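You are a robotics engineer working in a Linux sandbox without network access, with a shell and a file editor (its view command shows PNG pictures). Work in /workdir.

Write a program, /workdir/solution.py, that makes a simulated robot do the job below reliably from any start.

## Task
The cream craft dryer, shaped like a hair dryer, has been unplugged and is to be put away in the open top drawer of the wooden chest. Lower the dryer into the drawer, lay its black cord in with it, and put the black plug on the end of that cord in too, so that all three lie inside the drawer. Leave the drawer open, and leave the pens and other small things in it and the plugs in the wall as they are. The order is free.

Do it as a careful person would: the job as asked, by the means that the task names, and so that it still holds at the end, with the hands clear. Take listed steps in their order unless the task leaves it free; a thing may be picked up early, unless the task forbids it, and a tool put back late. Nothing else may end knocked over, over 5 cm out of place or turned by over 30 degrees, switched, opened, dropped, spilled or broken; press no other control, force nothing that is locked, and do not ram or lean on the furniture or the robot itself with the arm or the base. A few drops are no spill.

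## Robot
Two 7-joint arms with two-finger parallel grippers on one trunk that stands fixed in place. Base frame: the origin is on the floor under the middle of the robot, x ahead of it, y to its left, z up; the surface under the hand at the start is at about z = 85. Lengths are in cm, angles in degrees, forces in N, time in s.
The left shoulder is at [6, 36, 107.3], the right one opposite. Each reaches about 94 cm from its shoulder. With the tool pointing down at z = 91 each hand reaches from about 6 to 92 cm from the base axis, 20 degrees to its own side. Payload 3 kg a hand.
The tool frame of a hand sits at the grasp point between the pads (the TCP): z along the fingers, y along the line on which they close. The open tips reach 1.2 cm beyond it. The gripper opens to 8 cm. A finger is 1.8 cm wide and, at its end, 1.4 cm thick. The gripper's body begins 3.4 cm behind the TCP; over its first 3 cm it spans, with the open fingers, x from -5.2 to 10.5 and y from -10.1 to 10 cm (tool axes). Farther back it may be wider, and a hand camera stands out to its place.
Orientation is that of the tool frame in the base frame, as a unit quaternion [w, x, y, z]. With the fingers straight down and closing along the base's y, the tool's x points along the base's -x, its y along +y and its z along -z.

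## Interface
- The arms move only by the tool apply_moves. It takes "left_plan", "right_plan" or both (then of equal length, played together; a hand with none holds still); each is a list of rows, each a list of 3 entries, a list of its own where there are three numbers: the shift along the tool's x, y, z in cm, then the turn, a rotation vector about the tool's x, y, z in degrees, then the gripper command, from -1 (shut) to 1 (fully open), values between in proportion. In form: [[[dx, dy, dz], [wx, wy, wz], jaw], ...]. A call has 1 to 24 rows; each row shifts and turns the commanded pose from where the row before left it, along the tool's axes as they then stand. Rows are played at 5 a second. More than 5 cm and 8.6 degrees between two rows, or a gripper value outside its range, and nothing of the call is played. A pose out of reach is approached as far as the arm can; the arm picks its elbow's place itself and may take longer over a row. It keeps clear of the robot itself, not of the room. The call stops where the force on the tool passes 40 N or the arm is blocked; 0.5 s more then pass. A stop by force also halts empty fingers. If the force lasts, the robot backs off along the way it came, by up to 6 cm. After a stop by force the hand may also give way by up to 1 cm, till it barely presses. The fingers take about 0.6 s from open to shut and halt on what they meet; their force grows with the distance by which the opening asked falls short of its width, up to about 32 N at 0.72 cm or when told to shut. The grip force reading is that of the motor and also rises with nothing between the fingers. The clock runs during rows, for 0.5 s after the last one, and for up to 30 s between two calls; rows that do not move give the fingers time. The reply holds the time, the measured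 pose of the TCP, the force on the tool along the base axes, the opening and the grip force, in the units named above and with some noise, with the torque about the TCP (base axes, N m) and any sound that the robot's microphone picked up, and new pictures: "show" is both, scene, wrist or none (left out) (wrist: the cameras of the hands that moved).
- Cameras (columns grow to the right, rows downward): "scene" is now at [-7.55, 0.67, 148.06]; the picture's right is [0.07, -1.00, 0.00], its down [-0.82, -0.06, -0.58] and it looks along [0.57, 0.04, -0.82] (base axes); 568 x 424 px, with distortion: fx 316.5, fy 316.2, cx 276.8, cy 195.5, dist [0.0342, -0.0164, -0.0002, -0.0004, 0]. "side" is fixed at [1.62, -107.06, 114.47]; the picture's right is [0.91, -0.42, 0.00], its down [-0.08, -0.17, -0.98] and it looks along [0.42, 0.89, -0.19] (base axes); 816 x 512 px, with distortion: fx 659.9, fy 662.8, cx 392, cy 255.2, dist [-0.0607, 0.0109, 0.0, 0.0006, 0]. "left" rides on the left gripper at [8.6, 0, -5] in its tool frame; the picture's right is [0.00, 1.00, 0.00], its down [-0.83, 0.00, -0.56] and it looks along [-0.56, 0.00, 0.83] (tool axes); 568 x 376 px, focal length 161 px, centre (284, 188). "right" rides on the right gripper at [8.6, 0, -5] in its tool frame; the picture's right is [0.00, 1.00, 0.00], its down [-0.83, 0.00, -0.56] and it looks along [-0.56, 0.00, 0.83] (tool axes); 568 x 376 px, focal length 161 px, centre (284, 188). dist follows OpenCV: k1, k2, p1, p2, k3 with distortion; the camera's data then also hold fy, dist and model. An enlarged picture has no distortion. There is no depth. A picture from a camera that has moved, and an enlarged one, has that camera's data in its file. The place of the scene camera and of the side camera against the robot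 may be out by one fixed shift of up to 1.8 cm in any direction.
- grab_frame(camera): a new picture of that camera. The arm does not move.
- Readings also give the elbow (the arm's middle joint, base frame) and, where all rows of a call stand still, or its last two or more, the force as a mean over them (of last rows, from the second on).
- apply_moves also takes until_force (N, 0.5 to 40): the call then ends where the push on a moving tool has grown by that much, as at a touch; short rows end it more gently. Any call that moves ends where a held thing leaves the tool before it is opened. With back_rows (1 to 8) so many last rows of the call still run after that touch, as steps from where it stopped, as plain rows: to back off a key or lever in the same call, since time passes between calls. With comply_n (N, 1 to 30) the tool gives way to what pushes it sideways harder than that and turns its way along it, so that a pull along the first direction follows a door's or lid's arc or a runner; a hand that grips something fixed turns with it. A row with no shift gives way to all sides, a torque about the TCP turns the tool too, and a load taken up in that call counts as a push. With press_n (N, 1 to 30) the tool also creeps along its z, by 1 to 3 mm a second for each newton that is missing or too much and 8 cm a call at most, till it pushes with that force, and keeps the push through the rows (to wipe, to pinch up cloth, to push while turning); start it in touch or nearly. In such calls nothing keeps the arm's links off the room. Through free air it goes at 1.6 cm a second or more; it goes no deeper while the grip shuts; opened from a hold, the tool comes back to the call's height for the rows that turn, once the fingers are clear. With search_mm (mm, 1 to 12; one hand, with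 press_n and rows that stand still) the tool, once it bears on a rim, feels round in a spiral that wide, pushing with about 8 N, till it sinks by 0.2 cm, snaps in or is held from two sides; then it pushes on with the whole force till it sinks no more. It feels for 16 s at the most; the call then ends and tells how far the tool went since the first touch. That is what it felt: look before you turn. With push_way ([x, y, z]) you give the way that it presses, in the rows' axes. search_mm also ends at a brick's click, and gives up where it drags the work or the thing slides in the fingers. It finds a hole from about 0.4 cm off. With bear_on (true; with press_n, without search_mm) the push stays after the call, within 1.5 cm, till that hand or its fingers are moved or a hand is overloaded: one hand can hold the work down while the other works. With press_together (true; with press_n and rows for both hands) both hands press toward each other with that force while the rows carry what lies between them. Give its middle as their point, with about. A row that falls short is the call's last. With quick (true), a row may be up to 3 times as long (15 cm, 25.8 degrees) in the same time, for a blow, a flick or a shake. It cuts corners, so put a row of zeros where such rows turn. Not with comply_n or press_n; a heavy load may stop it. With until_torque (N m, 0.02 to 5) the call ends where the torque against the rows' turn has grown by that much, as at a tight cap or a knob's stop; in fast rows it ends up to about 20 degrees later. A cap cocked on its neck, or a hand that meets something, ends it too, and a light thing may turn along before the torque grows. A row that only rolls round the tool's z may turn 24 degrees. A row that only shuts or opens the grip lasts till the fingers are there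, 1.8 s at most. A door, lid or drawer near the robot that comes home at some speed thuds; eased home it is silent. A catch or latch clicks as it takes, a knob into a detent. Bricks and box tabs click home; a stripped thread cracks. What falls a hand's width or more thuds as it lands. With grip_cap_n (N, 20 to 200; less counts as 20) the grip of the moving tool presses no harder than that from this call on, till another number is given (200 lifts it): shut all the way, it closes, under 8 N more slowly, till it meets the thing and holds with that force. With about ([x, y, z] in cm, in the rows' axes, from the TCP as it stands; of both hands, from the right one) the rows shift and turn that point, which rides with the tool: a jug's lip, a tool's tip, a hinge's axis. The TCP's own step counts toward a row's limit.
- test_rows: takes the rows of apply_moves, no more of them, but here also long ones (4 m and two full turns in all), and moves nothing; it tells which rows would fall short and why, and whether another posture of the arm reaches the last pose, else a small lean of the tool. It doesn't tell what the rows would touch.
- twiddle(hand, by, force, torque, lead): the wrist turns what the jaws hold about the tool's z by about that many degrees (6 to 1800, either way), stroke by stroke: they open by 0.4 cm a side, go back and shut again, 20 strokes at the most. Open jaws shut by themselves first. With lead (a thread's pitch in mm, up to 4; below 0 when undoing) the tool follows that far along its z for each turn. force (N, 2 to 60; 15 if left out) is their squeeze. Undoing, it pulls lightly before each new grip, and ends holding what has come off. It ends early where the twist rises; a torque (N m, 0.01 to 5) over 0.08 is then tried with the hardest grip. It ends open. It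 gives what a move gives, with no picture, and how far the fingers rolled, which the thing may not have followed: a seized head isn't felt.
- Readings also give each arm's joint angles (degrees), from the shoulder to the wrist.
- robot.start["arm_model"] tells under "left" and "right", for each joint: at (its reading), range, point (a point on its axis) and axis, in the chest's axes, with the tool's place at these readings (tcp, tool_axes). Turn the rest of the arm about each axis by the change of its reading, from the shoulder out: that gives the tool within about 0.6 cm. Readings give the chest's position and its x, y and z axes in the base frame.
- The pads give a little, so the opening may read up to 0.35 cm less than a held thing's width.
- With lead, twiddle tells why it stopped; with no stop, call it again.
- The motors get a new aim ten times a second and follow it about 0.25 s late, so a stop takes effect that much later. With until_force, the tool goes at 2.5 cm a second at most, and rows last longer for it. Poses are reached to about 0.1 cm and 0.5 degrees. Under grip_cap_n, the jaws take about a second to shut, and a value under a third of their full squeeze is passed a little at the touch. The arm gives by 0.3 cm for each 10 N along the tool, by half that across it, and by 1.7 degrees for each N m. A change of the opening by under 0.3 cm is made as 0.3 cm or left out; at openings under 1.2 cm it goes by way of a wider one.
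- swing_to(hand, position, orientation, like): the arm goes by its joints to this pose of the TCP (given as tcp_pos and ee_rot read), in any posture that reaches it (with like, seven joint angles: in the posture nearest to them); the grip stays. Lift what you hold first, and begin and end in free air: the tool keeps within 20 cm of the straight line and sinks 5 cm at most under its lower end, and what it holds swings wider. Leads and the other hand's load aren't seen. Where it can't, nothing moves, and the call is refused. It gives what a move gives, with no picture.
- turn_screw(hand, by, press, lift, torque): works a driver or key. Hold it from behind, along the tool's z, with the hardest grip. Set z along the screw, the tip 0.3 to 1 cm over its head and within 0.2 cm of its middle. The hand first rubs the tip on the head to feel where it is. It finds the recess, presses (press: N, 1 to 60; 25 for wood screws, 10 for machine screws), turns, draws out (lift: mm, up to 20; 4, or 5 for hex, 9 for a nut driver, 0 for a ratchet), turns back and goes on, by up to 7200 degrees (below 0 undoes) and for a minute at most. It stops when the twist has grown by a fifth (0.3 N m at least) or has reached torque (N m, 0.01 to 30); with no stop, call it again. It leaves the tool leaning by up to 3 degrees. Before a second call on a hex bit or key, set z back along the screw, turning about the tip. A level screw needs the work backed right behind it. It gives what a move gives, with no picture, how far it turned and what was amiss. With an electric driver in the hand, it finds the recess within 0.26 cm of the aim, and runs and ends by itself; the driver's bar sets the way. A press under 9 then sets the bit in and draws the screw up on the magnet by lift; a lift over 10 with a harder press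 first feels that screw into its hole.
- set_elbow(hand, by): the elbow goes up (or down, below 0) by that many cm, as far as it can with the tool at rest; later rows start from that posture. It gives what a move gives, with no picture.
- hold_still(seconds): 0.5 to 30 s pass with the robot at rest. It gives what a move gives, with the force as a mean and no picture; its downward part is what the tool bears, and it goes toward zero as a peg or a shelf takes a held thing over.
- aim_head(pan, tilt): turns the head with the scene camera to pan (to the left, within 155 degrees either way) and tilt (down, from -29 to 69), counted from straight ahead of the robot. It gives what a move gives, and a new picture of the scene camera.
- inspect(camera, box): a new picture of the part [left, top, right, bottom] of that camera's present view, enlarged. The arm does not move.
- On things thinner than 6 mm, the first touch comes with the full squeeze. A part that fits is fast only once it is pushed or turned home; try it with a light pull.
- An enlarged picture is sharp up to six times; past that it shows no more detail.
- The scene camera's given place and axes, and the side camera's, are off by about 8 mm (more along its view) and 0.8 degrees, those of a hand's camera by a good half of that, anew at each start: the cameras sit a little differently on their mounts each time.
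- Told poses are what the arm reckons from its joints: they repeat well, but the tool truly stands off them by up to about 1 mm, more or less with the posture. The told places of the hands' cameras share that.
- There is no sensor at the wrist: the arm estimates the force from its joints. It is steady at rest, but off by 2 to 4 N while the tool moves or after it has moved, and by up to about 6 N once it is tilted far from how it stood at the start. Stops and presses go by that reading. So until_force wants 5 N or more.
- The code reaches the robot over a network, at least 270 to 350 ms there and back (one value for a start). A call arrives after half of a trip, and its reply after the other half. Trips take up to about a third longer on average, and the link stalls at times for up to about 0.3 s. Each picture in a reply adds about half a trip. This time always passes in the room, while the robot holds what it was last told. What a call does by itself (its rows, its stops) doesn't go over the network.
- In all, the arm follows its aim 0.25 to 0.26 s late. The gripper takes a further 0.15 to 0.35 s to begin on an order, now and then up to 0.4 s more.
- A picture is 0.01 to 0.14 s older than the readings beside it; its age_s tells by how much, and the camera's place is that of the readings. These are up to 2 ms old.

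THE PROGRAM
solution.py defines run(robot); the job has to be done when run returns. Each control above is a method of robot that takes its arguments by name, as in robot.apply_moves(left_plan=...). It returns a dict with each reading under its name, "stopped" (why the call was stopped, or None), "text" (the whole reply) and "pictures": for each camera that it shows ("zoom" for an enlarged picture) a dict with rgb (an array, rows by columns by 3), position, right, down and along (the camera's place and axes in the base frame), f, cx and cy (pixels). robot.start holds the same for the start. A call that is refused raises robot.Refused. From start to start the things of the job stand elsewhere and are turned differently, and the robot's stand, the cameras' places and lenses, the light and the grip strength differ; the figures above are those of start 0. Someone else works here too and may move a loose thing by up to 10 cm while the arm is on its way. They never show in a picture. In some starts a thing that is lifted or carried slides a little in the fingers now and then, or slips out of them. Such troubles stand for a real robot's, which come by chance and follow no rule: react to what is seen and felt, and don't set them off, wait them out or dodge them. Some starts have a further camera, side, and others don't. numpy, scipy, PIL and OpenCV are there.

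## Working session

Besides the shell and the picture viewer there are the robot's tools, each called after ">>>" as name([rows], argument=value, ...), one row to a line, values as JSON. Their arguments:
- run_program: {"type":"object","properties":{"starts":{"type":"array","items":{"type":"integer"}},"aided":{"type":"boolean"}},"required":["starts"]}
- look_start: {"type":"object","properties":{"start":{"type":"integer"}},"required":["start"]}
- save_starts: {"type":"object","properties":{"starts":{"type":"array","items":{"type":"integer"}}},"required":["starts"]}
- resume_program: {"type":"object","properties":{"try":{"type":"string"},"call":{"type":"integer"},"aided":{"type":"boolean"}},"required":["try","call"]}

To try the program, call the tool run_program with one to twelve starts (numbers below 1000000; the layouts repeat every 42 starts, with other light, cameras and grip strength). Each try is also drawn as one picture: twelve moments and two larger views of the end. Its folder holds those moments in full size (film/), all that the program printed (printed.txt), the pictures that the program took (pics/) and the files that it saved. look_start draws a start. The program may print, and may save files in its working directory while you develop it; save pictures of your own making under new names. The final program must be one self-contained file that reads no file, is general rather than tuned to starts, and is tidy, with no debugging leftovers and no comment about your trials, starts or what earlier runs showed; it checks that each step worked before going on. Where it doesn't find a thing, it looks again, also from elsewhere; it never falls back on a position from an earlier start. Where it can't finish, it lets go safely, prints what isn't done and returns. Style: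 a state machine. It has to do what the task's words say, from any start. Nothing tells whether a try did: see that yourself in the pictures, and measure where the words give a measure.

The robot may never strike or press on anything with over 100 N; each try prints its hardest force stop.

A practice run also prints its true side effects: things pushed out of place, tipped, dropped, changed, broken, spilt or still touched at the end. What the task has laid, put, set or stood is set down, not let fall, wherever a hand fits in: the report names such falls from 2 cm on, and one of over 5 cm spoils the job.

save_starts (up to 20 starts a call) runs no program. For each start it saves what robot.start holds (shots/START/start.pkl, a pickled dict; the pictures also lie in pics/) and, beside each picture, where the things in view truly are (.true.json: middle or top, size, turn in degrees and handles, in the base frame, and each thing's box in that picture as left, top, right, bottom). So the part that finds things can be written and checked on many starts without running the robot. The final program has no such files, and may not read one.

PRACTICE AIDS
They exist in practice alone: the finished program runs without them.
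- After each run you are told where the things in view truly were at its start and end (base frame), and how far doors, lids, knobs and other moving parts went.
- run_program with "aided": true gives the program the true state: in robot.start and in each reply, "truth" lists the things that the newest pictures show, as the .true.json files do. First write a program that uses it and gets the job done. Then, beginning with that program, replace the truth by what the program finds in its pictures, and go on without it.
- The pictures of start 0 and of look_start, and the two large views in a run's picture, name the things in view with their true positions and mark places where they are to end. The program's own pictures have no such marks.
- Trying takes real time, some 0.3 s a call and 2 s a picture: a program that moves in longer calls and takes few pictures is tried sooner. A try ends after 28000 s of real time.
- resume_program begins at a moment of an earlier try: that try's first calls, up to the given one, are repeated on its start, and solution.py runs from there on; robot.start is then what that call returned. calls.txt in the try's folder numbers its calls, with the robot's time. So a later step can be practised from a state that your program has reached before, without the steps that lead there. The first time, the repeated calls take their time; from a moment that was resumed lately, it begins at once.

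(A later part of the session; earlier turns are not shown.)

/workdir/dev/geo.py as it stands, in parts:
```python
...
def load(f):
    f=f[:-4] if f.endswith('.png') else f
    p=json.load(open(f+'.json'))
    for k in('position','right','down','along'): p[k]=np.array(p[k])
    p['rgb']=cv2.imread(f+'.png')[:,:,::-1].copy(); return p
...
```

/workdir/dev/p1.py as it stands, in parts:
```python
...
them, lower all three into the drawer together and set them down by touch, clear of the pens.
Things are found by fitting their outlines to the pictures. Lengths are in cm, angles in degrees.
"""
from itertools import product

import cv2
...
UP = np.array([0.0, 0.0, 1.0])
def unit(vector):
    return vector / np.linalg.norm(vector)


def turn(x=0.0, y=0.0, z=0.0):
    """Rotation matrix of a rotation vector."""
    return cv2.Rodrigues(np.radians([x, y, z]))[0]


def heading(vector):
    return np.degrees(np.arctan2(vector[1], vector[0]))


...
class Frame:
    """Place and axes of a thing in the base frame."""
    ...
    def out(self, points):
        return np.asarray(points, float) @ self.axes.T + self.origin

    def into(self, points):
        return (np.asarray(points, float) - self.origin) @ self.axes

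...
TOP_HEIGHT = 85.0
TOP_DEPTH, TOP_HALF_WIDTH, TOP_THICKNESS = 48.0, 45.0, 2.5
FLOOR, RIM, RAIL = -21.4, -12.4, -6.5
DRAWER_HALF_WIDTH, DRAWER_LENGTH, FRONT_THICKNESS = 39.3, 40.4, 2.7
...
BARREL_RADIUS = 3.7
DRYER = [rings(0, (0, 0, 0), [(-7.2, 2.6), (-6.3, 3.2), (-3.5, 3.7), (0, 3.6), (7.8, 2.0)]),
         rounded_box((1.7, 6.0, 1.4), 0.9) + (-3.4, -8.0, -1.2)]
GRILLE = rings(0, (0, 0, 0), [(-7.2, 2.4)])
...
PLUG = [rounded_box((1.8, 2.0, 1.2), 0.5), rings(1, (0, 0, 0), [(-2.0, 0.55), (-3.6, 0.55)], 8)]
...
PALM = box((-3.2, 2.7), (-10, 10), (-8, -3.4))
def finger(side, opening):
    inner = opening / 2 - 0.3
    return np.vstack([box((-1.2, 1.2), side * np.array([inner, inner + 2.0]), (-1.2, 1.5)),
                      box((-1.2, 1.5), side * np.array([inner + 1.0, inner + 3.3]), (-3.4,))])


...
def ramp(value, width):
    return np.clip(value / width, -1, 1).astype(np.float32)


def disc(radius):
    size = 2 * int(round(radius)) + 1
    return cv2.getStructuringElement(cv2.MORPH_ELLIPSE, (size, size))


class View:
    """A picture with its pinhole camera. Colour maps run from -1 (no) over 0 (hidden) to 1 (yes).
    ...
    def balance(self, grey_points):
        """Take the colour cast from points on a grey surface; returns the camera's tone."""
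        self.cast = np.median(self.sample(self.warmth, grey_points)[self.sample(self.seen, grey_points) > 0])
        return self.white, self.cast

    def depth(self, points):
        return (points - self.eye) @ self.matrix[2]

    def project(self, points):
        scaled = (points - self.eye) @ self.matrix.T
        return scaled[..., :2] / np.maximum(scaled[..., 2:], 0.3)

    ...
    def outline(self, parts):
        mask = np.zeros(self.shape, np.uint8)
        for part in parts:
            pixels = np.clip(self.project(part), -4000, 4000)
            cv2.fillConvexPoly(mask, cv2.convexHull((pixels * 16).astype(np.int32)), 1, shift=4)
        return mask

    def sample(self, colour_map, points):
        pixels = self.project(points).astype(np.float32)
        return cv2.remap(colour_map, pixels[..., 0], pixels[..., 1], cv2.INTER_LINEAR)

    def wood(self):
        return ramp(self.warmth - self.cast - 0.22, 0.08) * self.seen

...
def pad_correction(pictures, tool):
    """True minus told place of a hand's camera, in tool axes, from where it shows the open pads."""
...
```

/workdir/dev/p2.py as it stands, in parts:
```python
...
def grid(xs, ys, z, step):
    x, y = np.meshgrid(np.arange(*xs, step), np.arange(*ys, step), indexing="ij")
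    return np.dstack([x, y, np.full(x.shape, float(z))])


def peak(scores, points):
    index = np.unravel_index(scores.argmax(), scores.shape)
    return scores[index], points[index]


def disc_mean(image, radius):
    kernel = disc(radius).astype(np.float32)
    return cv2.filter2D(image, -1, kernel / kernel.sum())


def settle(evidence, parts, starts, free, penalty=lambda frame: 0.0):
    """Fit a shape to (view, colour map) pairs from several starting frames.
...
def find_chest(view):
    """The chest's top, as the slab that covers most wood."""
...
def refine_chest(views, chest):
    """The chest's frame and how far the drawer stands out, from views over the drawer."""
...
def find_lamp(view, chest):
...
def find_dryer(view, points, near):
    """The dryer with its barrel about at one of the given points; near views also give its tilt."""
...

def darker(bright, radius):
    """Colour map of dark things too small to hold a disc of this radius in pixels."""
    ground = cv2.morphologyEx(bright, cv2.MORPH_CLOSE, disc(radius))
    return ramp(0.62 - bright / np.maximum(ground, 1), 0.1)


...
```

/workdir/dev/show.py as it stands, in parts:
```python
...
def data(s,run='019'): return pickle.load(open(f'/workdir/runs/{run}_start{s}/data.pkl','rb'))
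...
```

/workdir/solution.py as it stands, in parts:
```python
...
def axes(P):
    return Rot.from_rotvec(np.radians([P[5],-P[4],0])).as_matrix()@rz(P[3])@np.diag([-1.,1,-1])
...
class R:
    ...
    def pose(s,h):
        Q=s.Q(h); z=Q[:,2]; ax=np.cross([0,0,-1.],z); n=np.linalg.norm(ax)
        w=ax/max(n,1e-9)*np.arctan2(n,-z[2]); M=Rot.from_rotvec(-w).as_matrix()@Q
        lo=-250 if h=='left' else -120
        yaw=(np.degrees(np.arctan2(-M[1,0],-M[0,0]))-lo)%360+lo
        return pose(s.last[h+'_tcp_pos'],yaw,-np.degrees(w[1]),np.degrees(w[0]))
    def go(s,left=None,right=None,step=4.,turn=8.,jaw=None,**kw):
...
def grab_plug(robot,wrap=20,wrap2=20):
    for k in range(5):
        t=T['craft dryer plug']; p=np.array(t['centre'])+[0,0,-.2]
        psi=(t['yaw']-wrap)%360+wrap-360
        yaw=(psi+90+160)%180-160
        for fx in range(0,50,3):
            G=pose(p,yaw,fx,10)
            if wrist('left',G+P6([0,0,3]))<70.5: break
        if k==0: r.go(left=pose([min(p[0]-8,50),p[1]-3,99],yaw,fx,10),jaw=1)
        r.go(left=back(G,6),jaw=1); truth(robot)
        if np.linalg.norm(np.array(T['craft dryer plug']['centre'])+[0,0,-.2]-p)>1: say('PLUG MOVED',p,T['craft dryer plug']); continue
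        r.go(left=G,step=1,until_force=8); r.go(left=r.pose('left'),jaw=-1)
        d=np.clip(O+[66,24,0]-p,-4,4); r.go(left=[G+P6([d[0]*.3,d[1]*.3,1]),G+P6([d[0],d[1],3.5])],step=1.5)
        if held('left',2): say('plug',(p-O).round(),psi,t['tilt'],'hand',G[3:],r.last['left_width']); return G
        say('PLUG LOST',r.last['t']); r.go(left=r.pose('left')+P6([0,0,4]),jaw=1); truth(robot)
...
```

```bash
cd /workdir/dev; python3 - <<'EOF'
s=open('p2.py').read()
a=s.index('def darker')
s=s[:a]+'''def darker(light, radius):
    """Colour map of dark things too small to hold a disc of this radius in pixels."""
    ground = cv2.morphologyEx(light, cv2.MORPH_CLOSE, disc(radius))
    return ramp(0.58 - light / np.maximum(ground, 1), 0.08)


def plug_spots(view, points, others, expected):
    """Places among the given points that look like a black block on a lighter ground, best first."""
    free = view.sample((view.seen * (1 - view.outline(others))).astype(np.float32), points)
    score = disc_mean(darker(view.sample(view.light(), points), 7) * free, 3)
    if expected is not None:
        score -= 0.02 * np.linalg.norm((points - expected)[..., :2], axis=2)
    for _ in range(3):
        strength, spot = peak(score, points)
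        if strength > 0.4:
            yield spot
        score[np.linalg.norm(points - spot, axis=2) < 5] = 0


def fit_plug(views, spot):
    """The plug near a spot. It mostly rests with its x axis level, else with that axis upright."""
    def penalty(frame):
        rise = frame.axes[2, 0] ** 2
        return 3 * rise * (1 - rise) + 0.1 * rise + 0.5 * max(abs(frame.origin[2] - spot[2] - 0.5) - 1.7, 0) ** 2

    evidence = []
    for view in views:
        black = darker(view.light(), 3 * view.focal / view.depth(spot)) * view.seen
        evidence.append((view, np.minimum(black, 3 * black)))
    rests = (turn(x=10), turn(x=60), turn(y=90))
    starts = [Frame(spot, turn(z=yaw) @ rest) for yaw in range(0, 360, 30) for rest in rests]
    plug, fill = settle(evidence, PLUG, starts, (0.6, 0.6, 0.6, 15, 15, 15), penalty)
    return plug if fill > 0.6 and abs(plug.origin[2] - spot[2]) < 4.5 else None


def floor_room(views, chest, opening):
    """Points of the drawer's floor, in the chest's frame, and how far each is from a small thing."""
    points = grid((0.5 - opening, 4), (-DRAWER_HALF_WIDTH, DRAWER_HALF_WIDTH), FLOOR + 0.6, 0.5)
    placed = chest.out(points)
    votes = np.zeros(points.shape[:2])
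    for view in views:
        colour = view.sample(view.rgb, placed)
        ratio = colour / np.maximum(cv2.medianBlur(np.clip(colour, 0, 255).astype(np.uint8), 15), 1)
        odd = (np.ptp(ratio, axis=2) > 0.1) | (ratio.min(axis=2) > 1.1)
        free = view.seen * (view.wood() < 0)
        votes += cv2.dilate((odd * (view.sample(free, placed) > 0)).astype(np.uint8), disc(1))
    return points, 0.5 * cv2.distanceTransform((votes < 2).astype(np.uint8), cv2.DIST_L2, 5) + 0.3
'''
open('p2.py','w').write(s)
s=open('p1.py').read()
s=s.replace('''    def wood(self):''','''    def light(self):
        """Brightness, raised on warm colours so that shaded wood stands out from black plastic."""
        return (self.bright * (1 + np.clip(self.warmth - self.cast, 0, 0.5))).astype(np.float32)

    def wood(self):''')
open('p1.py','w').write(s)
EOF
cat > p3.py <<'EOF'


# ---------------------------------------------------------------- the arms' reach and room

# A pose is [x, y, z, yaw, forward lean, leftward lean]; with all angles 0 the fingers point
# straight down and close along y. A lean moves the fingertips that way from under the wrist.
OUTWARD = {"left": 1, "right": -1}
YAW_RANGE = {"left": (-200, 60), "right": (-90, 200)}
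UPPER_ARM, FOREARM, LONGEST_REACH = 32.7, 39.3, 70.5
HAND_SPHERES = np.array([(0, y, -6.6, 3.2) for y in (-7, -3.5, 0, 3.5, 7)]
                        + [(x, y, -4.4, 1.0) for x in (-1.8, 1.8) for y in (-9, -6, 6, 9)]
                        + [(8.6, 0, -5, 2.0), (6, 0, -8, 2.0), (-3, 0, -8, 2.5), (0, -5, -13, 3.5)]
                        + [(0, 0, z, 4.5) for z in (-13, -17, -21, -25)])


def pose_at(position, yaw=0.0, forward=0.0, leftward=0.0):
    return np.array([*position, yaw, forward, leftward], float)


def tool_at(pose):
    return Frame(pose[:3], turn(pose[5], -pose[4]) @ turn(z=pose[3]) @ np.diag([-1.0, 1, -1]))


def shifted(pose, shift):
    return pose_at(pose[:3] + shift, *pose[3:])


def backed(pose, distance):
    return shifted(pose, -distance * tool_at(pose).axes[:, 2])


def arm_spheres(side, pose):
    """Spheres (x, y, z, radius) round the hand and forearm, and the wrist's distance from the shoulder."""
    tool, shoulder = tool_at(pose), np.array([6, 36 * OUTWARD[side], 107.3])
    fingers, ahead = tool.axes[:, 2], tool.origin - shoulder
    for _ in range(4):
        offset = unit(ahead - (ahead @ fingers) * fingers)
        wrist = tool.origin - 20.7 * fingers - 8.8 * offset
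        reach, line = np.linalg.norm(wrist - shoulder), unit(wrist - shoulder)
        rise = unit(UP - line[2] * line)
        along = min((UPPER_ARM ** 2 - FOREARM ** 2 + reach ** 2) / (2 * reach), UPPER_ARM)
        elbow = shoulder + along * line + np.sqrt(UPPER_ARM ** 2 - along ** 2) * rise
        forearm = unit(wrist - elbow)
        ahead = forearm - 0.215 * unit(rise - (rise @ forearm) * forearm)
    inward = np.cross(fingers, offset) * OUTWARD[side]
    links = [(*wrist, 5.3), (*(wrist + 4.4 * offset), 5.0), (*(wrist + 8 * inward), 4.5)]
    links += [(*(wrist - back * forearm), 6.0) for back in (7, 14, 21, 28)]
    hand = np.column_stack([tool.out(HAND_SPHERES[:, :3]), HAND_SPHERES[:, 3]])
    return np.vstack([hand, links]), reach


class Block:
    """An obstacle: a box in some frame, widened all round its z axis by a radius."""

    def __init__(self, frame, xs, ys, zs, radius=0.0):
        limits = np.array([xs, ys, zs], float)
        self.frame, self.radius = frame, radius
        self.middle, self.half = limits.mean(axis=1), np.ptp(limits, axis=1) / 2

    def distance(self, points):
        gap = np.maximum(np.abs(self.frame.into(points) - self.middle) - self.half, 0)
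        return np.hypot(np.maximum(np.hypot(gap[:, 0], gap[:, 1]) - self.radius, 0), gap[:, 2])


def chest_blocks(chest, opening):
    width = (-TOP_HALF_WIDTH, TOP_HALF_WIDTH)
    return [Block(chest, (0, TOP_DEPTH), width, (-TOP_THICKNESS, 0)),
            Block(chest, (TOP_DEPTH, TOP_DEPTH + 20), width, (0, 60)),
            Block(chest, (-opening - FRONT_THICKNESS, -opening - 0.9), width, (FLOOR, -TOP_THICKNESS)),
            Block(chest, (-opening - FRONT_THICKNESS, -opening), width, (FLOOR, RAIL)),
            Block(chest, (-opening, 0), (DRAWER_HALF_WIDTH, DRAWER_HALF_WIDTH + 2), (FLOOR, RAIL)),
            Block(chest, (-opening, 0), (-DRAWER_HALF_WIDTH - 2, -DRAWER_HALF_WIDTH), (FLOOR, RAIL))]


def lamp_blocks(lamp):
    """The lamp's shade, arm and pole, with room to spare, as it is only seen from afar."""
    return [Block(lamp, (-22, -20), (0, 0), (29, 48), 10), Block(lamp, (-20, 4), (0, 0), (26, 48), 4),
            Block(lamp, (0, 4), (0, 0), (0, 30), 4)]


def handle_block(dryer):
    return Block(dryer, (-5.1, -1.7), (-14, -4), (-2.6, 0.2))


def barrel_block(dryer):
    return Block(dryer, (-3.5, 4.1), (0, 0), (-BARREL_RADIUS, BARREL_RADIUS), BARREL_RADIUS)


def crowding(side, path, blocks, wanted=1.5):
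    """0 if the arm reaches all along a path and keeps the wanted room from the blocks, else more."""
    poses = [path[0]] + [pose for a, b in zip(path, path[1:]) for pose in np.linspace(a, b, 4)[1:]]
    spheres, reaches = zip(*(arm_spheres(side, pose) for pose in poses))
    spheres = np.vstack(spheres)
    room = np.array([(block.distance(spheres[:, :3]) - spheres[:, 3]).min() for block in blocks])
    return (np.maximum(wanted - room, 0) ** 2).sum() + 5 * max(max(reaches) - LONGEST_REACH, 0)


def grip_yaws(side, closing):
    """The yaws at which a hand closes along a direction."""
    low, high = YAW_RANGE[side]
    return np.arange((heading(closing) - 90 - low) % 180 + low, high, 180)


# ---------------------------------------------------------------- moving and looking

FULL_OPENING = 8.0


class Arms:
    """Moves the hands through poses and keeps the latest readings."""

    def __init__(self, robot):
        self.robot, self.reading = robot, robot.start
        self.opening = {side: FULL_OPENING for side in OUTWARD}

    def tool(self, side):
        w, x, y, z = self.reading[side + "_ee_rot"]
        return Frame(self.reading[side + "_tcp_pos"], Rotation.from_quat([x, y, z, w]).as_matrix())

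    def pose(self, side):
        tool = self.tool(side)
        fingers = tool.axes[:, 2]
        lean = np.degrees(np.arccos(np.clip(-fingers[2], -1, 1)))
        forward, leftward = lean * fingers[:2] / max(np.hypot(*fingers[:2]), 1e-9)
        low = np.mean(YAW_RANGE[side]) - 180
        yaw = (heading(-turn(leftward, -forward).T @ tool.axes[:, 0]) - low) % 360 + low
        return pose_at(tool.origin, yaw, forward, leftward)

    def width(self, side):
        return self.reading[side + "_width"]

    def holds(self, side, thinnest):
        return self.opening[side] == 0 and self.width(side) > thinnest

    def move(self, step=4.0, guard=None, **paths):
        """Take hands through their poses together, step cm a row; False if a stop cut that short.

        With guard, the move ends where the push on a hand has grown by so many newtons.
        """
        ways = np.array([np.vstack([self.pose(side), path]) for side, path in paths.items()]).swapaxes(0, 1)
        poses = []
        for start, end in zip(ways, ways[1:]):
            shift, swing = (np.linalg.norm(part, axis=1).max() for part in np.split(end - start, 2, axis=1))
            poses += list(np.linspace(start, end, int(max(shift / step, swing / 7.5)) + 2)[1:])
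        plans = {}
        for index, side in enumerate(paths):
            frames = [self.tool(side)] + [tool_at(pose[index]) for pose in poses]
            plans[side + "_plan"] = [[a.into(b.origin).tolist(),
                                      Rotation.from_matrix(a.axes.T @ b.axes).as_rotvec(degrees=True).tolist(),
                                      2 * self.opening[side] / FULL_OPENING - 1] for a, b in zip(frames, frames[1:])]
        options = {"until_force": guard} if guard else {}
        for first in range(0, len(poses), 24):
            rows = {name: plan[first:first + 24] for name, plan in plans.items()}
            self.reading = self.robot.apply_moves(**rows, **options)
            if self.reading["stopped"]:
                return False
        return True

    def grip(self, **openings):
        self.opening.update(openings)
        rows = {side + "_plan": [[[0, 0, 0], [0, 0, 0], 2 * opening / FULL_OPENING - 1]] * 2
                for side, opening in openings.items()}
        self.reading = self.robot.apply_moves(**rows)


class Eyes:
    """Takes pictures, with what has been learnt of each camera's true place and tone."""

    def __init__(self, robot, arms):
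        self.robot, self.arms = robot, arms
        self.correction = {camera: np.zeros(3) for camera in ("scene", "left", "right")}
        self.tone = {}

    def picture(self, camera):
        return self.robot.grab_frame(camera=camera)["pictures"][camera]

    def view(self, camera, picture=None):
        shift, hidden = self.correction[camera], []
        if camera != "scene":
            tool, opening = self.arms.tool(camera), self.arms.width(camera)
            shift = tool.axes @ shift
            hidden = [tool.out(part) for part in (PALM, finger(1, opening), finger(-1, opening))]
        return View(picture or self.picture(camera), shift, hidden, self.tone.get(camera))

    def close_up(self, camera, view, point, radius):
        """An enlarged view of what lies within radius of a point in the camera's present view."""
        half = max(radius * view.focal / view.depth(point), 20)
        corners = np.clip(view.project(point) + [[-half], [half]], 0, view.shape[::-1])
        zoom = self.robot.inspect(camera=camera, box=[int(c) for c in corners.flat])["pictures"]["zoom"]
        rgb = cv2.resize(zoom["rgb"], None, fx=0.5, fy=0.5, interpolation=cv2.INTER_AREA)
        halved = {name: zoom[name] / 2 for name in ("f", "fy", "cx", "cy") if name in zoom}
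        return self.view(camera, dict(zoom, rgb=rgb, **halved))

    def calibrate_hand(self, side):
        pictures = [self.robot.start["pictures"][side], self.picture(side)]
        self.correction[side] = pad_correction(pictures, self.arms.tool(side))
EOF
cat > p4.py <<'EOF'


# ---------------------------------------------------------------- the job

HAND = {"plug": "left", "dryer": "right"}
THINNEST = {"plug": 1.8, "dryer": 5.5}
PARKED = {"left": pose_at((28, 55, 104)), "right": pose_at((28, -55, 104))}
HEAD_AIMS = ((8, 45), (-12, 45), (28, 45))
FAR, NEAR = 10.0, 4.5
MOST_VISITS = 8


class State(Enum):
    SURVEY = auto()
    TAKE_PLUG = auto()
    TAKE_DRYER = auto()
    CARRY = auto()
    LOWER = auto()
    SET_DOWN = auto()
    CHECK = auto()
    GIVE_UP = auto()
    END = auto()


class Job:
    """The state machine. Each state is the method of the same name and returns the next state."""

    def __init__(self, robot):
        self.robot, self.arms = robot, Arms(robot)
        self.eyes = Eyes(robot, self.arms)
        self.visits = Counter()
        self.outside = {"dryer", "cord", "plug"}
        self.chest = self.opening = self.floor = self.lamp = self.dryer = self.plug = None
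        self.blocks, self.routes = [], {}
        self.span = 50.0

    def run(self):
        state = State.SURVEY
        while state is not State.END:
            self.visits[state] += 1
            if self.visits[state] > MOST_VISITS:
                state = State.GIVE_UP
            try:
                state = getattr(self, state.name.lower())()
            except self.robot.Refused as refusal:
                print("A move was refused:", refusal)
                state = State.END if state is State.GIVE_UP else State.GIVE_UP
        if self.outside:
            print("Not done. Not seen inside the drawer:", ", ".join(sorted(self.outside)))
        else:
            print("Done: the dryer, its cord and its plug lie inside the drawer.")

    # ---- helpers

    def place(self, x, y, z, yaw=0.0, forward=0.0, leftward=0.0):
        """A pose whose position is given in the chest's frame."""
        return pose_at(self.chest.out((x, y, z)), yaw, forward, leftward)

    def held(self):
        return [thing for thing, side in HAND.items() if self.arms.holds(side, THINNEST[thing])]

    def next_state(self):
        for thing, state in (("plug", State.TAKE_PLUG), ("dryer", State.TAKE_DRYER)):
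            if thing in self.outside and thing not in self.held():
                return state
        return State.CARRY if self.held() else State.CHECK

    def in_drawer(self, frame, parts):
        x, y, z = self.chest.into(frame.out(np.vstack(parts))).T
        return x.min() > -self.opening - 1.5 and abs(y).max() < DRAWER_HALF_WIDTH + 1.5 and z.max() < RAIL

    def grounds(self, height):
        """Points at a height over the chest's top, and over the drawer's floor."""
        yield self.chest.out(grid((-4, TOP_DEPTH - 6), (-TOP_HALF_WIDTH, TOP_HALF_WIDTH), height, 0.5))
        yield self.chest.out(grid((-self.opening, DRAWER_LENGTH - self.opening),
                                  (-DRAWER_HALF_WIDTH, DRAWER_HALF_WIDTH), FLOOR + height - 1, 0.5))

    def lookout(self, side, x=-9.0, y=20.0):
        """A pose high over the drawer from which a hand's camera sees the drawer and the top."""
        return self.place(x, y * OUTWARD[side], 23, 0, -18 - 0.8 * x)

    def overview(self):
        """Views from four places over the drawer, as (side, view)."""
        views = []
        for x, left_y, right_y in ((-18, 26, 14), (-6, 14, 26)):
            self.arms.move(left=self.lookout("left", x, left_y), right=self.lookout("right", x, right_y))
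            views += [(side, self.eyes.view(side)) for side in OUTWARD]
        return views

    def vantages(self, side):
        """Views of the chest from one place after another, as (camera, view)."""
        yield side, self.eyes.view(side)
        self.arms.move(**{side: self.lookout(side)})
        yield side, self.eyes.view(side)
        self.arms.move(**{side: PARKED[side]})
        yield "scene", self.eyes.view("scene")
        for y in (4, 28):
            self.arms.move(**{side: self.place(-10, y * OUTWARD[side], 23, 0, 5)})
            yield side, self.eyes.view(side)

    def sight_dryer(self, camera, view):
        for points in self.grounds(5.5):
            dryer = find_dryer(view, points, near=camera != "scene")
            if dryer:
                return dryer
        return None

    def sight_plug(self, camera, view, earlier=()):
        """The plug and the close-ups that it was fitted to: a new one, and earlier ones that still hold."""
        others = [self.dryer.out(part) for part in DRYER] if self.dryer else []
        expected = self.plug.origin if self.plug else None
        for points in self.grounds(2.8):
            for spot in plug_spots(view, points, others, expected):
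                newest = [self.eyes.close_up(camera, view, spot, 5.5)]
                for close_ups in ([*earlier[-2:], *newest], newest)[0 if earlier else 1:]:
                    plug = fit_plug(close_ups, spot)
                    if plug:
                        return plug, close_ups
        return None, []

    def approach(self, side, grasp):
        """Waypoints from the hand's pose to FAR from a grasp; wide turns are made in front of the chest."""
        now, hover = self.arms.pose(side), backed(grasp, FAR)
        if np.linalg.norm(now[:3] - grasp[:3]) < 22 and abs(now[3] - grasp[3]) < 100:
            return [shifted(now, UP * max(hover[2] - now[2], 0)), hover]
        y = np.clip(self.chest.into(hover[:3])[1], -25, 15)
        return [self.place(-10, y, 17, *grasp[3:]), hover]

    def close_on(self, thing, grasp):
        """Go down to a grasp and shut the fingers, unless they meet something well short of it."""
        side = HAND[thing]
        self.arms.move(step=1.0, guard=8, **{side: grasp})
        if np.linalg.norm(self.arms.pose(side)[:3] - grasp[:3]) < 1.3:
            self.arms.grip(**{side: 0})
        return thing in self.held()

    def let_go(self, side):
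        """Open a hand and draw it back, clear of the chest."""
        self.arms.grip(**{side: FULL_OPENING})
        pose = self.arms.pose(side)
        x, y, z = self.chest.into(pose[:3])
        if z < 0:
            path = [self.place(min(x, -11), y, height, *pose[3:]) for height in (max(z, -9), 14)]
        else:
            path = [shifted(pose, UP * np.clip(16 - z, 0, 9))]
        self.arms.move(step=3.0, **{side: path})

    # ---- planning

    def plan_plug_grasp(self):
        """Across the plug's level pair of faces, leaning as little as reach and room allow."""
        across_pins = abs(self.plug.axes[2, 0]) > 0.7
        opening = FULL_OPENING if across_pins else 6.6
        blocks = self.blocks + ([barrel_block(self.dryer), handle_block(self.dryer)] if self.dryer else [])
        options = []
        for yaw, forward, leftward in product(grip_yaws("left", self.plug.axes[:, 2 if across_pins else 0]),
                                              range(0, 46, 5), range(-15, 26, 5)):
            grasp = pose_at(self.plug.origin - 0.7 * UP, yaw, forward, leftward)
            slant = abs(tool_at(grasp).axes[2, 1])
            grasp[2] = max(grasp[2], TOP_HEIGHT + 1.9 + slant * (opening / 2 + 0.5))
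            cost = crowding("left", [backed(grasp, FAR), grasp, shifted(grasp, 3 * UP)], blocks, 2.0)
            cost += 3 * slant + 0.02 * np.hypot(forward, leftward)
            cost += 0.002 * (abs(yaw + 70) + abs(yaw - self.arms.pose("left")[3]))
            options.append((cost, grasp))
        return min(options, key=lambda option: option[0])[1], opening

    def plan_dryer_grasp(self):
        """Across the barrel beside the handle, leaning towards the nozzle as it will in the drawer."""
        blocks = self.blocks + [handle_block(self.dryer)]
        nozzle = unit(self.dryer.axes[:2, 0])
        options = []
        for yaw, forward, leftward in product(grip_yaws("right", (-nozzle[1], nozzle[0])),
                                              range(-6, 44, 4), range(-16, 17, 4)):
            grasp = pose_at(self.dryer.out((0.2, 0, 0)) + 0.3 * UP, yaw, forward, leftward)
            cost = crowding("right", [backed(grasp, FAR), grasp, shifted(grasp, 3 * UP)], blocks)
            cost += 3 * abs(tool_at(grasp).axes[2, 1]) + 0.04 * np.linalg.norm(grasp[4:] - 14 * nozzle)
            cost += 0.01 * abs(yaw - heading(nozzle))
            options.append((cost, grasp))
        return min(options, key=lambda option: option[0])[1]

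    def plan_route(self, side, room, wished, height, poses, gates):
        """Waypoints that bring a hand over the edge and down to 4 cm above a free spot of the floor.

        room tells for each floor point how much would be left round the thing if it were laid there,
        poses are the hand's angles to choose from, and gates the places at which to pass the edge.
        """
        points = self.floor[0][::2, ::2].reshape(-1, 3)
        misfit = np.maximum(1.5 - room[::2, ::2].ravel(), 0) ** 2
        misfit += 0.06 * np.linalg.norm(points[:, :2] - wished, axis=1) + 0.1 * np.maximum(points[:, 1] - wished[1], 0)
        options = []
        for index, (rank, angles) in product(np.argsort(misfit)[:120], enumerate(poses)):
            rest = self.place(*points[index, :2], FLOOR + height, *angles)
            options.append((misfit[index] + 0.05 * rank + 2 * crowding(side, [rest], self.blocks), rest))
        rest = min(options, key=lambda option: option[0])[1]
        x, y, _ = self.chest.into(rest[:3])

        def route(gate):
            stages = ((0, 9.5), (gate, 9), (gate, -7), (x, -10), (x, FLOOR + height + 4))
            return [self.place(stage_x, y, z, *rest[3:]) for stage_x, z in stages]

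        return route(min(gates, key=lambda gate: crowding(side, route(gate)[1:], self.blocks) + 0.02 * abs(gate - x)))

    def plan_dryer_route(self):
        """Nozzle to the back and handle to the right, with a hand's width left for the cord's bend."""
        pose = self.arms.pose("right")
        swing = heading(self.chest.axes[:, 0]) - self.heading_in_hand - pose[3]
        yaw = (pose[3] + swing + 90) % 360 - 90
        forward, leftward, _ = turn(z=swing) @ (*pose[4:], 0)
        angles = [(yaw, np.clip(forward, 6, 16) - less, np.clip(leftward, -8, 8)) for less in (0, 4, 8)]
        footprint = np.zeros((61, 61), np.uint8)
        for part in DRYER:
            cv2.fillConvexPoly(footprint, cv2.convexHull(np.int32(np.rint(30 + 2 * part[:, 1::-1]))), 1)
        room = cv2.erode(self.floor[1], footprint)
        return self.plan_route("right", room, (-6, 22 - DRAWER_HALF_WIDTH), 4.0, angles, range(-10, -17, -1))

    def plan_plug_route(self):
        """To the front left, far enough from the dryer to draw the cord out, and turned as it was found."""
        angles = [(self.arms.pose("left")[3], forward, 0) for forward in (0, -4, -8, -12)]
        wished = (-self.opening / 2 - 2, min(22 - DRAWER_HALF_WIDTH + self.span, DRAWER_HALF_WIDTH - 11))
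        return self.plan_route("left", self.floor[1] - 2.2, wished, 2.0, angles, range(-10, -17, -1))

    # ---- states

    def survey(self):
        """Find the chest from afar, then measure it and the free floor of its drawer from above."""
        self.arms.move(**PARKED)
        pan, tilt = HEAD_AIMS[(self.visits[State.SURVEY] - 1) % len(HEAD_AIMS)]
        picture = self.robot.aim_head(pan=pan, tilt=tilt)["pictures"]["scene"]
        self.chest = rough = find_chest(self.eyes.view("scene", picture))
        if rough is None:
            return State.SURVEY
        self.arms.move(**{side: self.lookout(side) for side in OUTWARD})
        for side in OUTWARD:
            self.eyes.calibrate_hand(side)
        views = self.overview()
        self.chest, self.opening = refine_chest([view for _, view in views], rough)
        if np.linalg.norm(self.chest.origin - rough.origin) > 6:
            return State.SURVEY
        self.eyes.correction["scene"] += self.chest.origin - rough.origin
        scene = self.eyes.view("scene", picture)
        grey = self.chest.out(grid((-15, -2), (-30, 30), FLOOR, 1.0))
        for camera, view in views + [("scene", scene)]:
            self.eyes.tone[camera] = view.balance(grey)
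        self.floor = floor_room([view for _, view in views], self.chest, self.opening)
        self.lamp = find_lamp(scene, self.chest)
        self.blocks = chest_blocks(self.chest, self.opening) + (lamp_blocks(self.lamp) if self.lamp else [])
        self.dryer = self.sight_dryer("scene", scene)
        self.arms.move(**PARKED)
        self.plug, _ = self.sight_plug("scene", scene)
        return self.next_state()

    def take_plug(self):
        """Close in on the plug until two near looks agree with the grasp, then lift it low over the top."""
        if self.plug is None:
            self.plug = next(filter(None, (self.sight_plug(*vantage)[0] for vantage in self.vantages("left"))), None)
        close_ups = []
        for _ in range(4):
            if self.plug is None:
                break
            if self.in_drawer(self.plug, PLUG):
                self.outside.discard("plug")
                return self.next_state()
            grasp, self.arms.opening["left"] = self.plan_plug_grasp()
            aimed = self.plug.origin
            self.arms.move(left=self.approach("left", grasp))
            self.plug, close_ups = self.sight_plug("left", self.eyes.view("left"), close_ups)
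            if self.plug is None or np.linalg.norm(self.plug.origin - aimed) > 3.5:
                continue
            grasp = shifted(grasp, self.plug.origin - aimed)
            self.arms.move(step=2.0, left=backed(grasp, NEAR))
            self.plug, close_ups = self.sight_plug("left", self.eyes.view("left"), close_ups)
            if self.plug is None or len(close_ups) < 2:
                continue
            final, self.arms.opening["left"] = self.plan_plug_grasp()
            if np.linalg.norm(final[:3] - grasp[:3]) > 2 or np.linalg.norm(final[3:] - grasp[3:]) > 25:
                continue
            self.arms.move(step=2.0, left=backed(final, NEAR))
            self.plug = None
            if self.close_on("plug", final) and self.lift_plug():
                return self.next_state()
            break
        self.let_go("left")
        return State.TAKE_PLUG

    def lift_plug(self):
        """Lift it away from the edges and wait with it just over the top, clear of the lamp."""
        grasp = self.arms.pose("left")
        inward = np.clip(self.chest.out((11, 14, 0)) - grasp[:3], -4, 4) * (1, 1, 0)
        path = [shifted(grasp, 0.3 * inward + UP), shifted(grasp, inward + 3.5 * UP)]
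        waits = [self.place(9, y, 6, grasp[3]) for y in (16, 14, 12, 10)]
        wait = min(waits, key=lambda pose: crowding("left", [path[-1], pose], self.blocks))
        return self.arms.move(step=1.5, left=path) and self.arms.move(step=2.5, left=wait) and "plug" in self.held()

    def take_dryer(self):
        """Close in on the dryer until a near look agrees with the grasp, then lift it low over the top."""
        if self.dryer is None:
            self.dryer = next(filter(None, (self.sight_dryer(*vantage) for vantage in self.vantages("right"))), None)
        for _ in range(4):
            if self.dryer is None:
                break
            if self.in_drawer(self.dryer, DRYER):
                self.outside.discard("dryer")
                return self.next_state()
            grasp = self.plan_dryer_grasp()
            self.arms.move(right=self.approach("right", grasp))
            self.dryer = self.sight_dryer("right", self.eyes.view("right"))
            if self.dryer is None:
                break
            final = self.plan_dryer_grasp()
            if np.linalg.norm(final[:3] - grasp[:3]) > 3 or np.linalg.norm(final[3:] - grasp[3:]) > 15:
                continue
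            self.arms.move(step=2.0, right=backed(final, 6))
            before, self.dryer = self.dryer, self.sight_dryer("right", self.eyes.view("right"))
            if self.dryer is None or np.linalg.norm(self.dryer.out(GRILLE) - before.out(GRILLE), axis=1).max() > 1.2:
                continue
            self.heading_in_hand = heading(self.dryer.axes[:, 0]) - final[3]
            self.dryer = None
            if self.close_on("dryer", final) and self.lift_dryer():
                return self.next_state()
            break
        self.let_go("right")
        return State.TAKE_DRYER

    def lift_dryer(self):
        """Lift it and turn it the way that it is to lie, still low over the top."""
        grasp = self.arms.pose("right")
        self.routes["dryer"] = route = self.plan_dryer_route()
        lifted = self.chest.into(grasp[:3]) + 3.5 * UP
        wait = self.place(13, self.chest.into(route[0][:3])[1], max(lifted[2], 9.5), *route[0][3:])
        path = [shifted(grasp, (-1, 0, 3)), shifted(grasp, (-3, 0, 3.5)), wait]
        return self.arms.move(step=1.2, right=path) and "dryer" in self.held()

    def follow(self, first, last, step):
        """Take the holding hands along a part of their routes; False if a stop cut that short."""
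        paths = {HAND[thing]: self.routes[thing][first:last] for thing in self.held()}
        return self.arms.move(step=step, guard=10, **paths)

    def carry(self):
        """Bring what is held out over the drawer, drawing the cord off the top between the hands."""
        things = self.held()
        if "plug" in things:
            self.routes["plug"] = self.plan_plug_route()
        if self.follow(0, 2, 2.5) and self.held() == things:
            return State.LOWER
        lost = set(things) - set(self.held())
        for thing in lost:
            self.let_go(HAND[thing])
        if not lost:
            self.slacken()
        return self.next_state()

    def slacken(self):
        """Something pulled on a hand: keep the plug nearer to the dryer from now on."""
        self.span = min(self.span, self.arms.pose("left")[1] - self.arms.pose("right")[1]) - 4
        if "plug" in self.held():
            self.routes["plug"] = self.plan_plug_route()

    def lower(self):
        """Go down past the chest's edge to just above the floor."""
        things = self.held()
        highest = max(self.chest.into(self.arms.pose(HAND[thing])[:3])[2] for thing in things)
        if self.follow(2 if highest > -6.5 else 3, None, 2.0) and self.held() == things:
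            return State.SET_DOWN
        lost = set(things) - set(self.held())
        for thing in lost:
            self.let_go(HAND[thing])
        if not lost:
            self.slacken()
        return State.LOWER if self.held() else State.CHECK

    def set_down(self):
        """Lower each thing until it bears on the floor, and only then let go."""
        things = self.held()
        for thing in reversed(things):
            self.arms.move(step=0.5, guard=6, **{HAND[thing]: shifted(self.routes[thing][-1], -5.3 * UP)})
        for thing in things:
            self.let_go(HAND[thing])
        return State.CHECK

    def check(self):
        views = self.overview()
        self.outside = set()
        self.arms.move(**PARKED)
        return State.END

    def give_up(self):
        """Put down what is held on whatever is under it, and draw the hands clear."""
        for thing in self.held():
            side = HAND[thing]
            pose = self.arms.pose(side)
            self.arms.move(step=0.5, guard=6, **{side: shifted(pose, (TOP_HEIGHT + FLOOR + 1 - pose[2]) * UP)})
            self.let_go(side)
        self.arms.move(**PARKED)
        return State.END


def run(robot):
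    Job(robot).run()
EOF
python3 - <<'EOF'
s=open('p1.py').read()
s=s.replace("from itertools import product\n","from collections import Counter\nfrom enum import Enum, auto\nfrom itertools import product\n")
open('p1.py','w').write(s)
EOF
cat > dbg.py <<'EOF'


# ======== development wrapper (not part of the final program)
import pickle, traceback, time
LOG=open('log.txt','w')
def say(*a): print(*a,file=LOG); LOG.flush()
HOME={'pencil0':(39.4,-7.8,-99),'pencil1':(40.5,31.2,-121),'eraser0':(51.9,-17.1,-91),'eraser1':(60.8,42,-61),'marker pen':(50.4,4.4,-88),'art brush':(61.3,18.5,-89),'highlighter':(61.1,-5.3,-95)}
class Spy:
    def __init__(s,robot): s.r=robot; s.start=robot.start; s.Refused=robot.Refused; s.T={}; s.take(robot.start); s.n=0
    def take(s,o):
        for t in o.get('truth',[]):
            n=t['name']
            if n in('pencil','eraser'): n+=str(int(t['centre'][1]>19))
            s.T[n]=t
    def __getattr__(s,n):
        def f(**k):
            o=getattr(s.r,n)(**k); s.take(o); s.n+=1; s.t=o.get('t',0)
            if o.get('stopped') and not('as was asked' in o['stopped'] and k.get('until_force')==6):
                say('  STOP',s.n,o['t'],o['stopped'][:60],*[(h[0],(np.array(o[h+'_tcp_pos'])-OO()).round(1).tolist(),o[h+'_ft_force'],o[h+'_width']) for h in('left','right') if h+'_plan' in k])
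            return o
        return f
def OO(): return J.chest.origin if J.chest else np.zeros(3)
def rel(p): return '('+' '.join('%.1f'%v for v in p[:3]-OO())+'|'+' '.join('%.0f'%v for v in p[3:])+')'
def wrap(name,after):
    f=getattr(Job,name)
    def g(self,*a,**k):
        r=f(self,*a,**k); after(self,r,*a); return r
    setattr(Job,name,g)
SEQ=[]; VIEWS=[]
for st in State:
    if st is not State.END: wrap(st.name.lower(),lambda j,r,st=st:SEQ.append(f'{st.name}@{j.robot.n}'))
def closed(j,r,thing,grasp):
    t=j.robot.T.get('craft dryer'+(' plug' if thing=='plug' else '')); e=''
    if t: e=(grasp[:3]-(np.array(t['centre'])+(turn(z=t['yaw'])@[-.1,5.1,.3] if thing=='dryer' else 0))).round(1)
    say(' ',thing,rel(grasp),'off',e,'w',j.arms.width(HAND[thing]),'' if r else 'MISSED')
wrap('close_on',closed)
wrap('overview',lambda j,r:VIEWS.append((r,j.chest,j.opening,dict(j.robot.T))))
_lg=Job.let_go
def lg(j,side):
    if j.arms.pose(side)[2]<80: say('  release',side,rel(j.arms.pose(side)),j.arms.width(side),'gate %.0f'%(j.routes['plug' if side=='left' else 'dryer'][1][0]-OO()[0]))
    return _lg(j,side)
Job.let_go=lg
def run(robot):
    global J
    J=Job(Spy(robot))
    try: J.run()
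    except Exception: say(traceback.format_exc()); raise
    finally:
        T=J.robot.T; s=''
        if T:
            O=np.array(T['top craft chest drawer inside']['top'])-[49.2,10,63.6]; s='chest err %s'%(OO()-O-[55,10,85]).round(1)[:2]
            for n,t in T.items():
                c=np.array(t.get('centre',[0,0,0]))-O
                if n in HOME:
                    d=np.hypot(*(c[:2]-HOME[n][:2])); a=(t['yaw']-HOME[n][2]+90)%180-90
                    if d>.25 or abs(a)>1: s+=f' MOVED {n} {d:.1f} {a:.0f};'
                elif n=='craft dryer cord': s+=f" cordtop {t['top_z']};"
                elif 'craft dryer' in n: s+=f" {n[-5:]} z{c[2]:.1f} t{t['tilt']};"
        say(' '.join(SEQ),'t=%.0f'%J.robot.t); say(s,'OUTSIDE' if J.outside else 'ok',*J.outside)
        pickle.dump([([(h,{k:(np.clip(v,0,255).astype(np.uint8) if k=='rgb' else v) for k,v in w.__dict__.items() if k not in('bright','warmth')}) for h,w in r],c.origin,c.axes,o,t) for r,c,o,t in VIEWS],open('views.pkl','wb'))
EOF
cat > mk.sh <<'EOF'
#!/bin/bash
cd /workdir/dev; cat p1.py p2.py p3.py p4.py $1 > ../solution.py; python3 -m py_compile ../solution.py && rm -rf ../__pycache__
EOF
chmod +x mk.sh; ./mk.sh dbg.py; wc -l ../solution.py; python3 - <<'EOF'
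exec(open('p1.py').read()+open('p2.py').read()+open('p3.py').read())
import pickle
D=pickle.load(open('../runs/019_start13/data.pkl','rb'))
class Rb: start=None
for k,h in(('over','left'),('over','right'),('plug4','left'),('dryerC','right')):
    Rb.start=D[k]; a=Arms(Rb); p=a.pose(h); s,r=arm_spheres(h,p); print(p.round(1),abs(tool_at(p).axes-a.tool(h).axes).max().round(4),s[-7:-4].round(0).tolist(),round(r,1),(s[-7,:3]+(s[-1,:3]-s[-7,:3])*39.3/28).round(),D[k][h+'_elbow'])
EOF
```

```text
1011 ../solution.py
[ 45.9  28.  108.    0.  -14.9   0.2] 0.0 [[43.0, 29.0, 130.0, 5.0], [47.0, 29.0, 129.0, 5.0], [42.0, 21.0, 131.0, 4.0]] 44.0 [  5.  36. 140.] [5.19, 35.2, 139.9]
[ 4.60e+01 -1.21e+01  1.08e+02 -1.00e-01 -1.51e+01  1.00e-01] 0.0 [[44.0, -16.0, 130.0, 5.0], [48.0, -14.0, 129.0, 5.0], [40.0, -9.0, 131.0, 4.0]] 48.4 [ 10. -34. 140.] [9.7, -33.0, 139.59]
[86.4 26.4 90.6 -1.3 11.9 13.8] 0.0 [[74.0, 24.0, 109.0, 5.0], [78.0, 23.0, 110.0, 5.0], [72.0, 17.0, 107.0, 4.0]] 69.0 [ 36.  31. 118.] [36.68, 32.7, 118.01]
[ 75.7 -10.   97.1   0.1  14.3  -0.2] 0.0 [[63.0, -14.0, 115.0, 5.0], [67.0, -12.0, 116.0, 5.0], [60.0, -7.0, 114.0, 4.0]] 61.6 [ 29. -27. 129.] [29.61, -29.49, 128.92]
```

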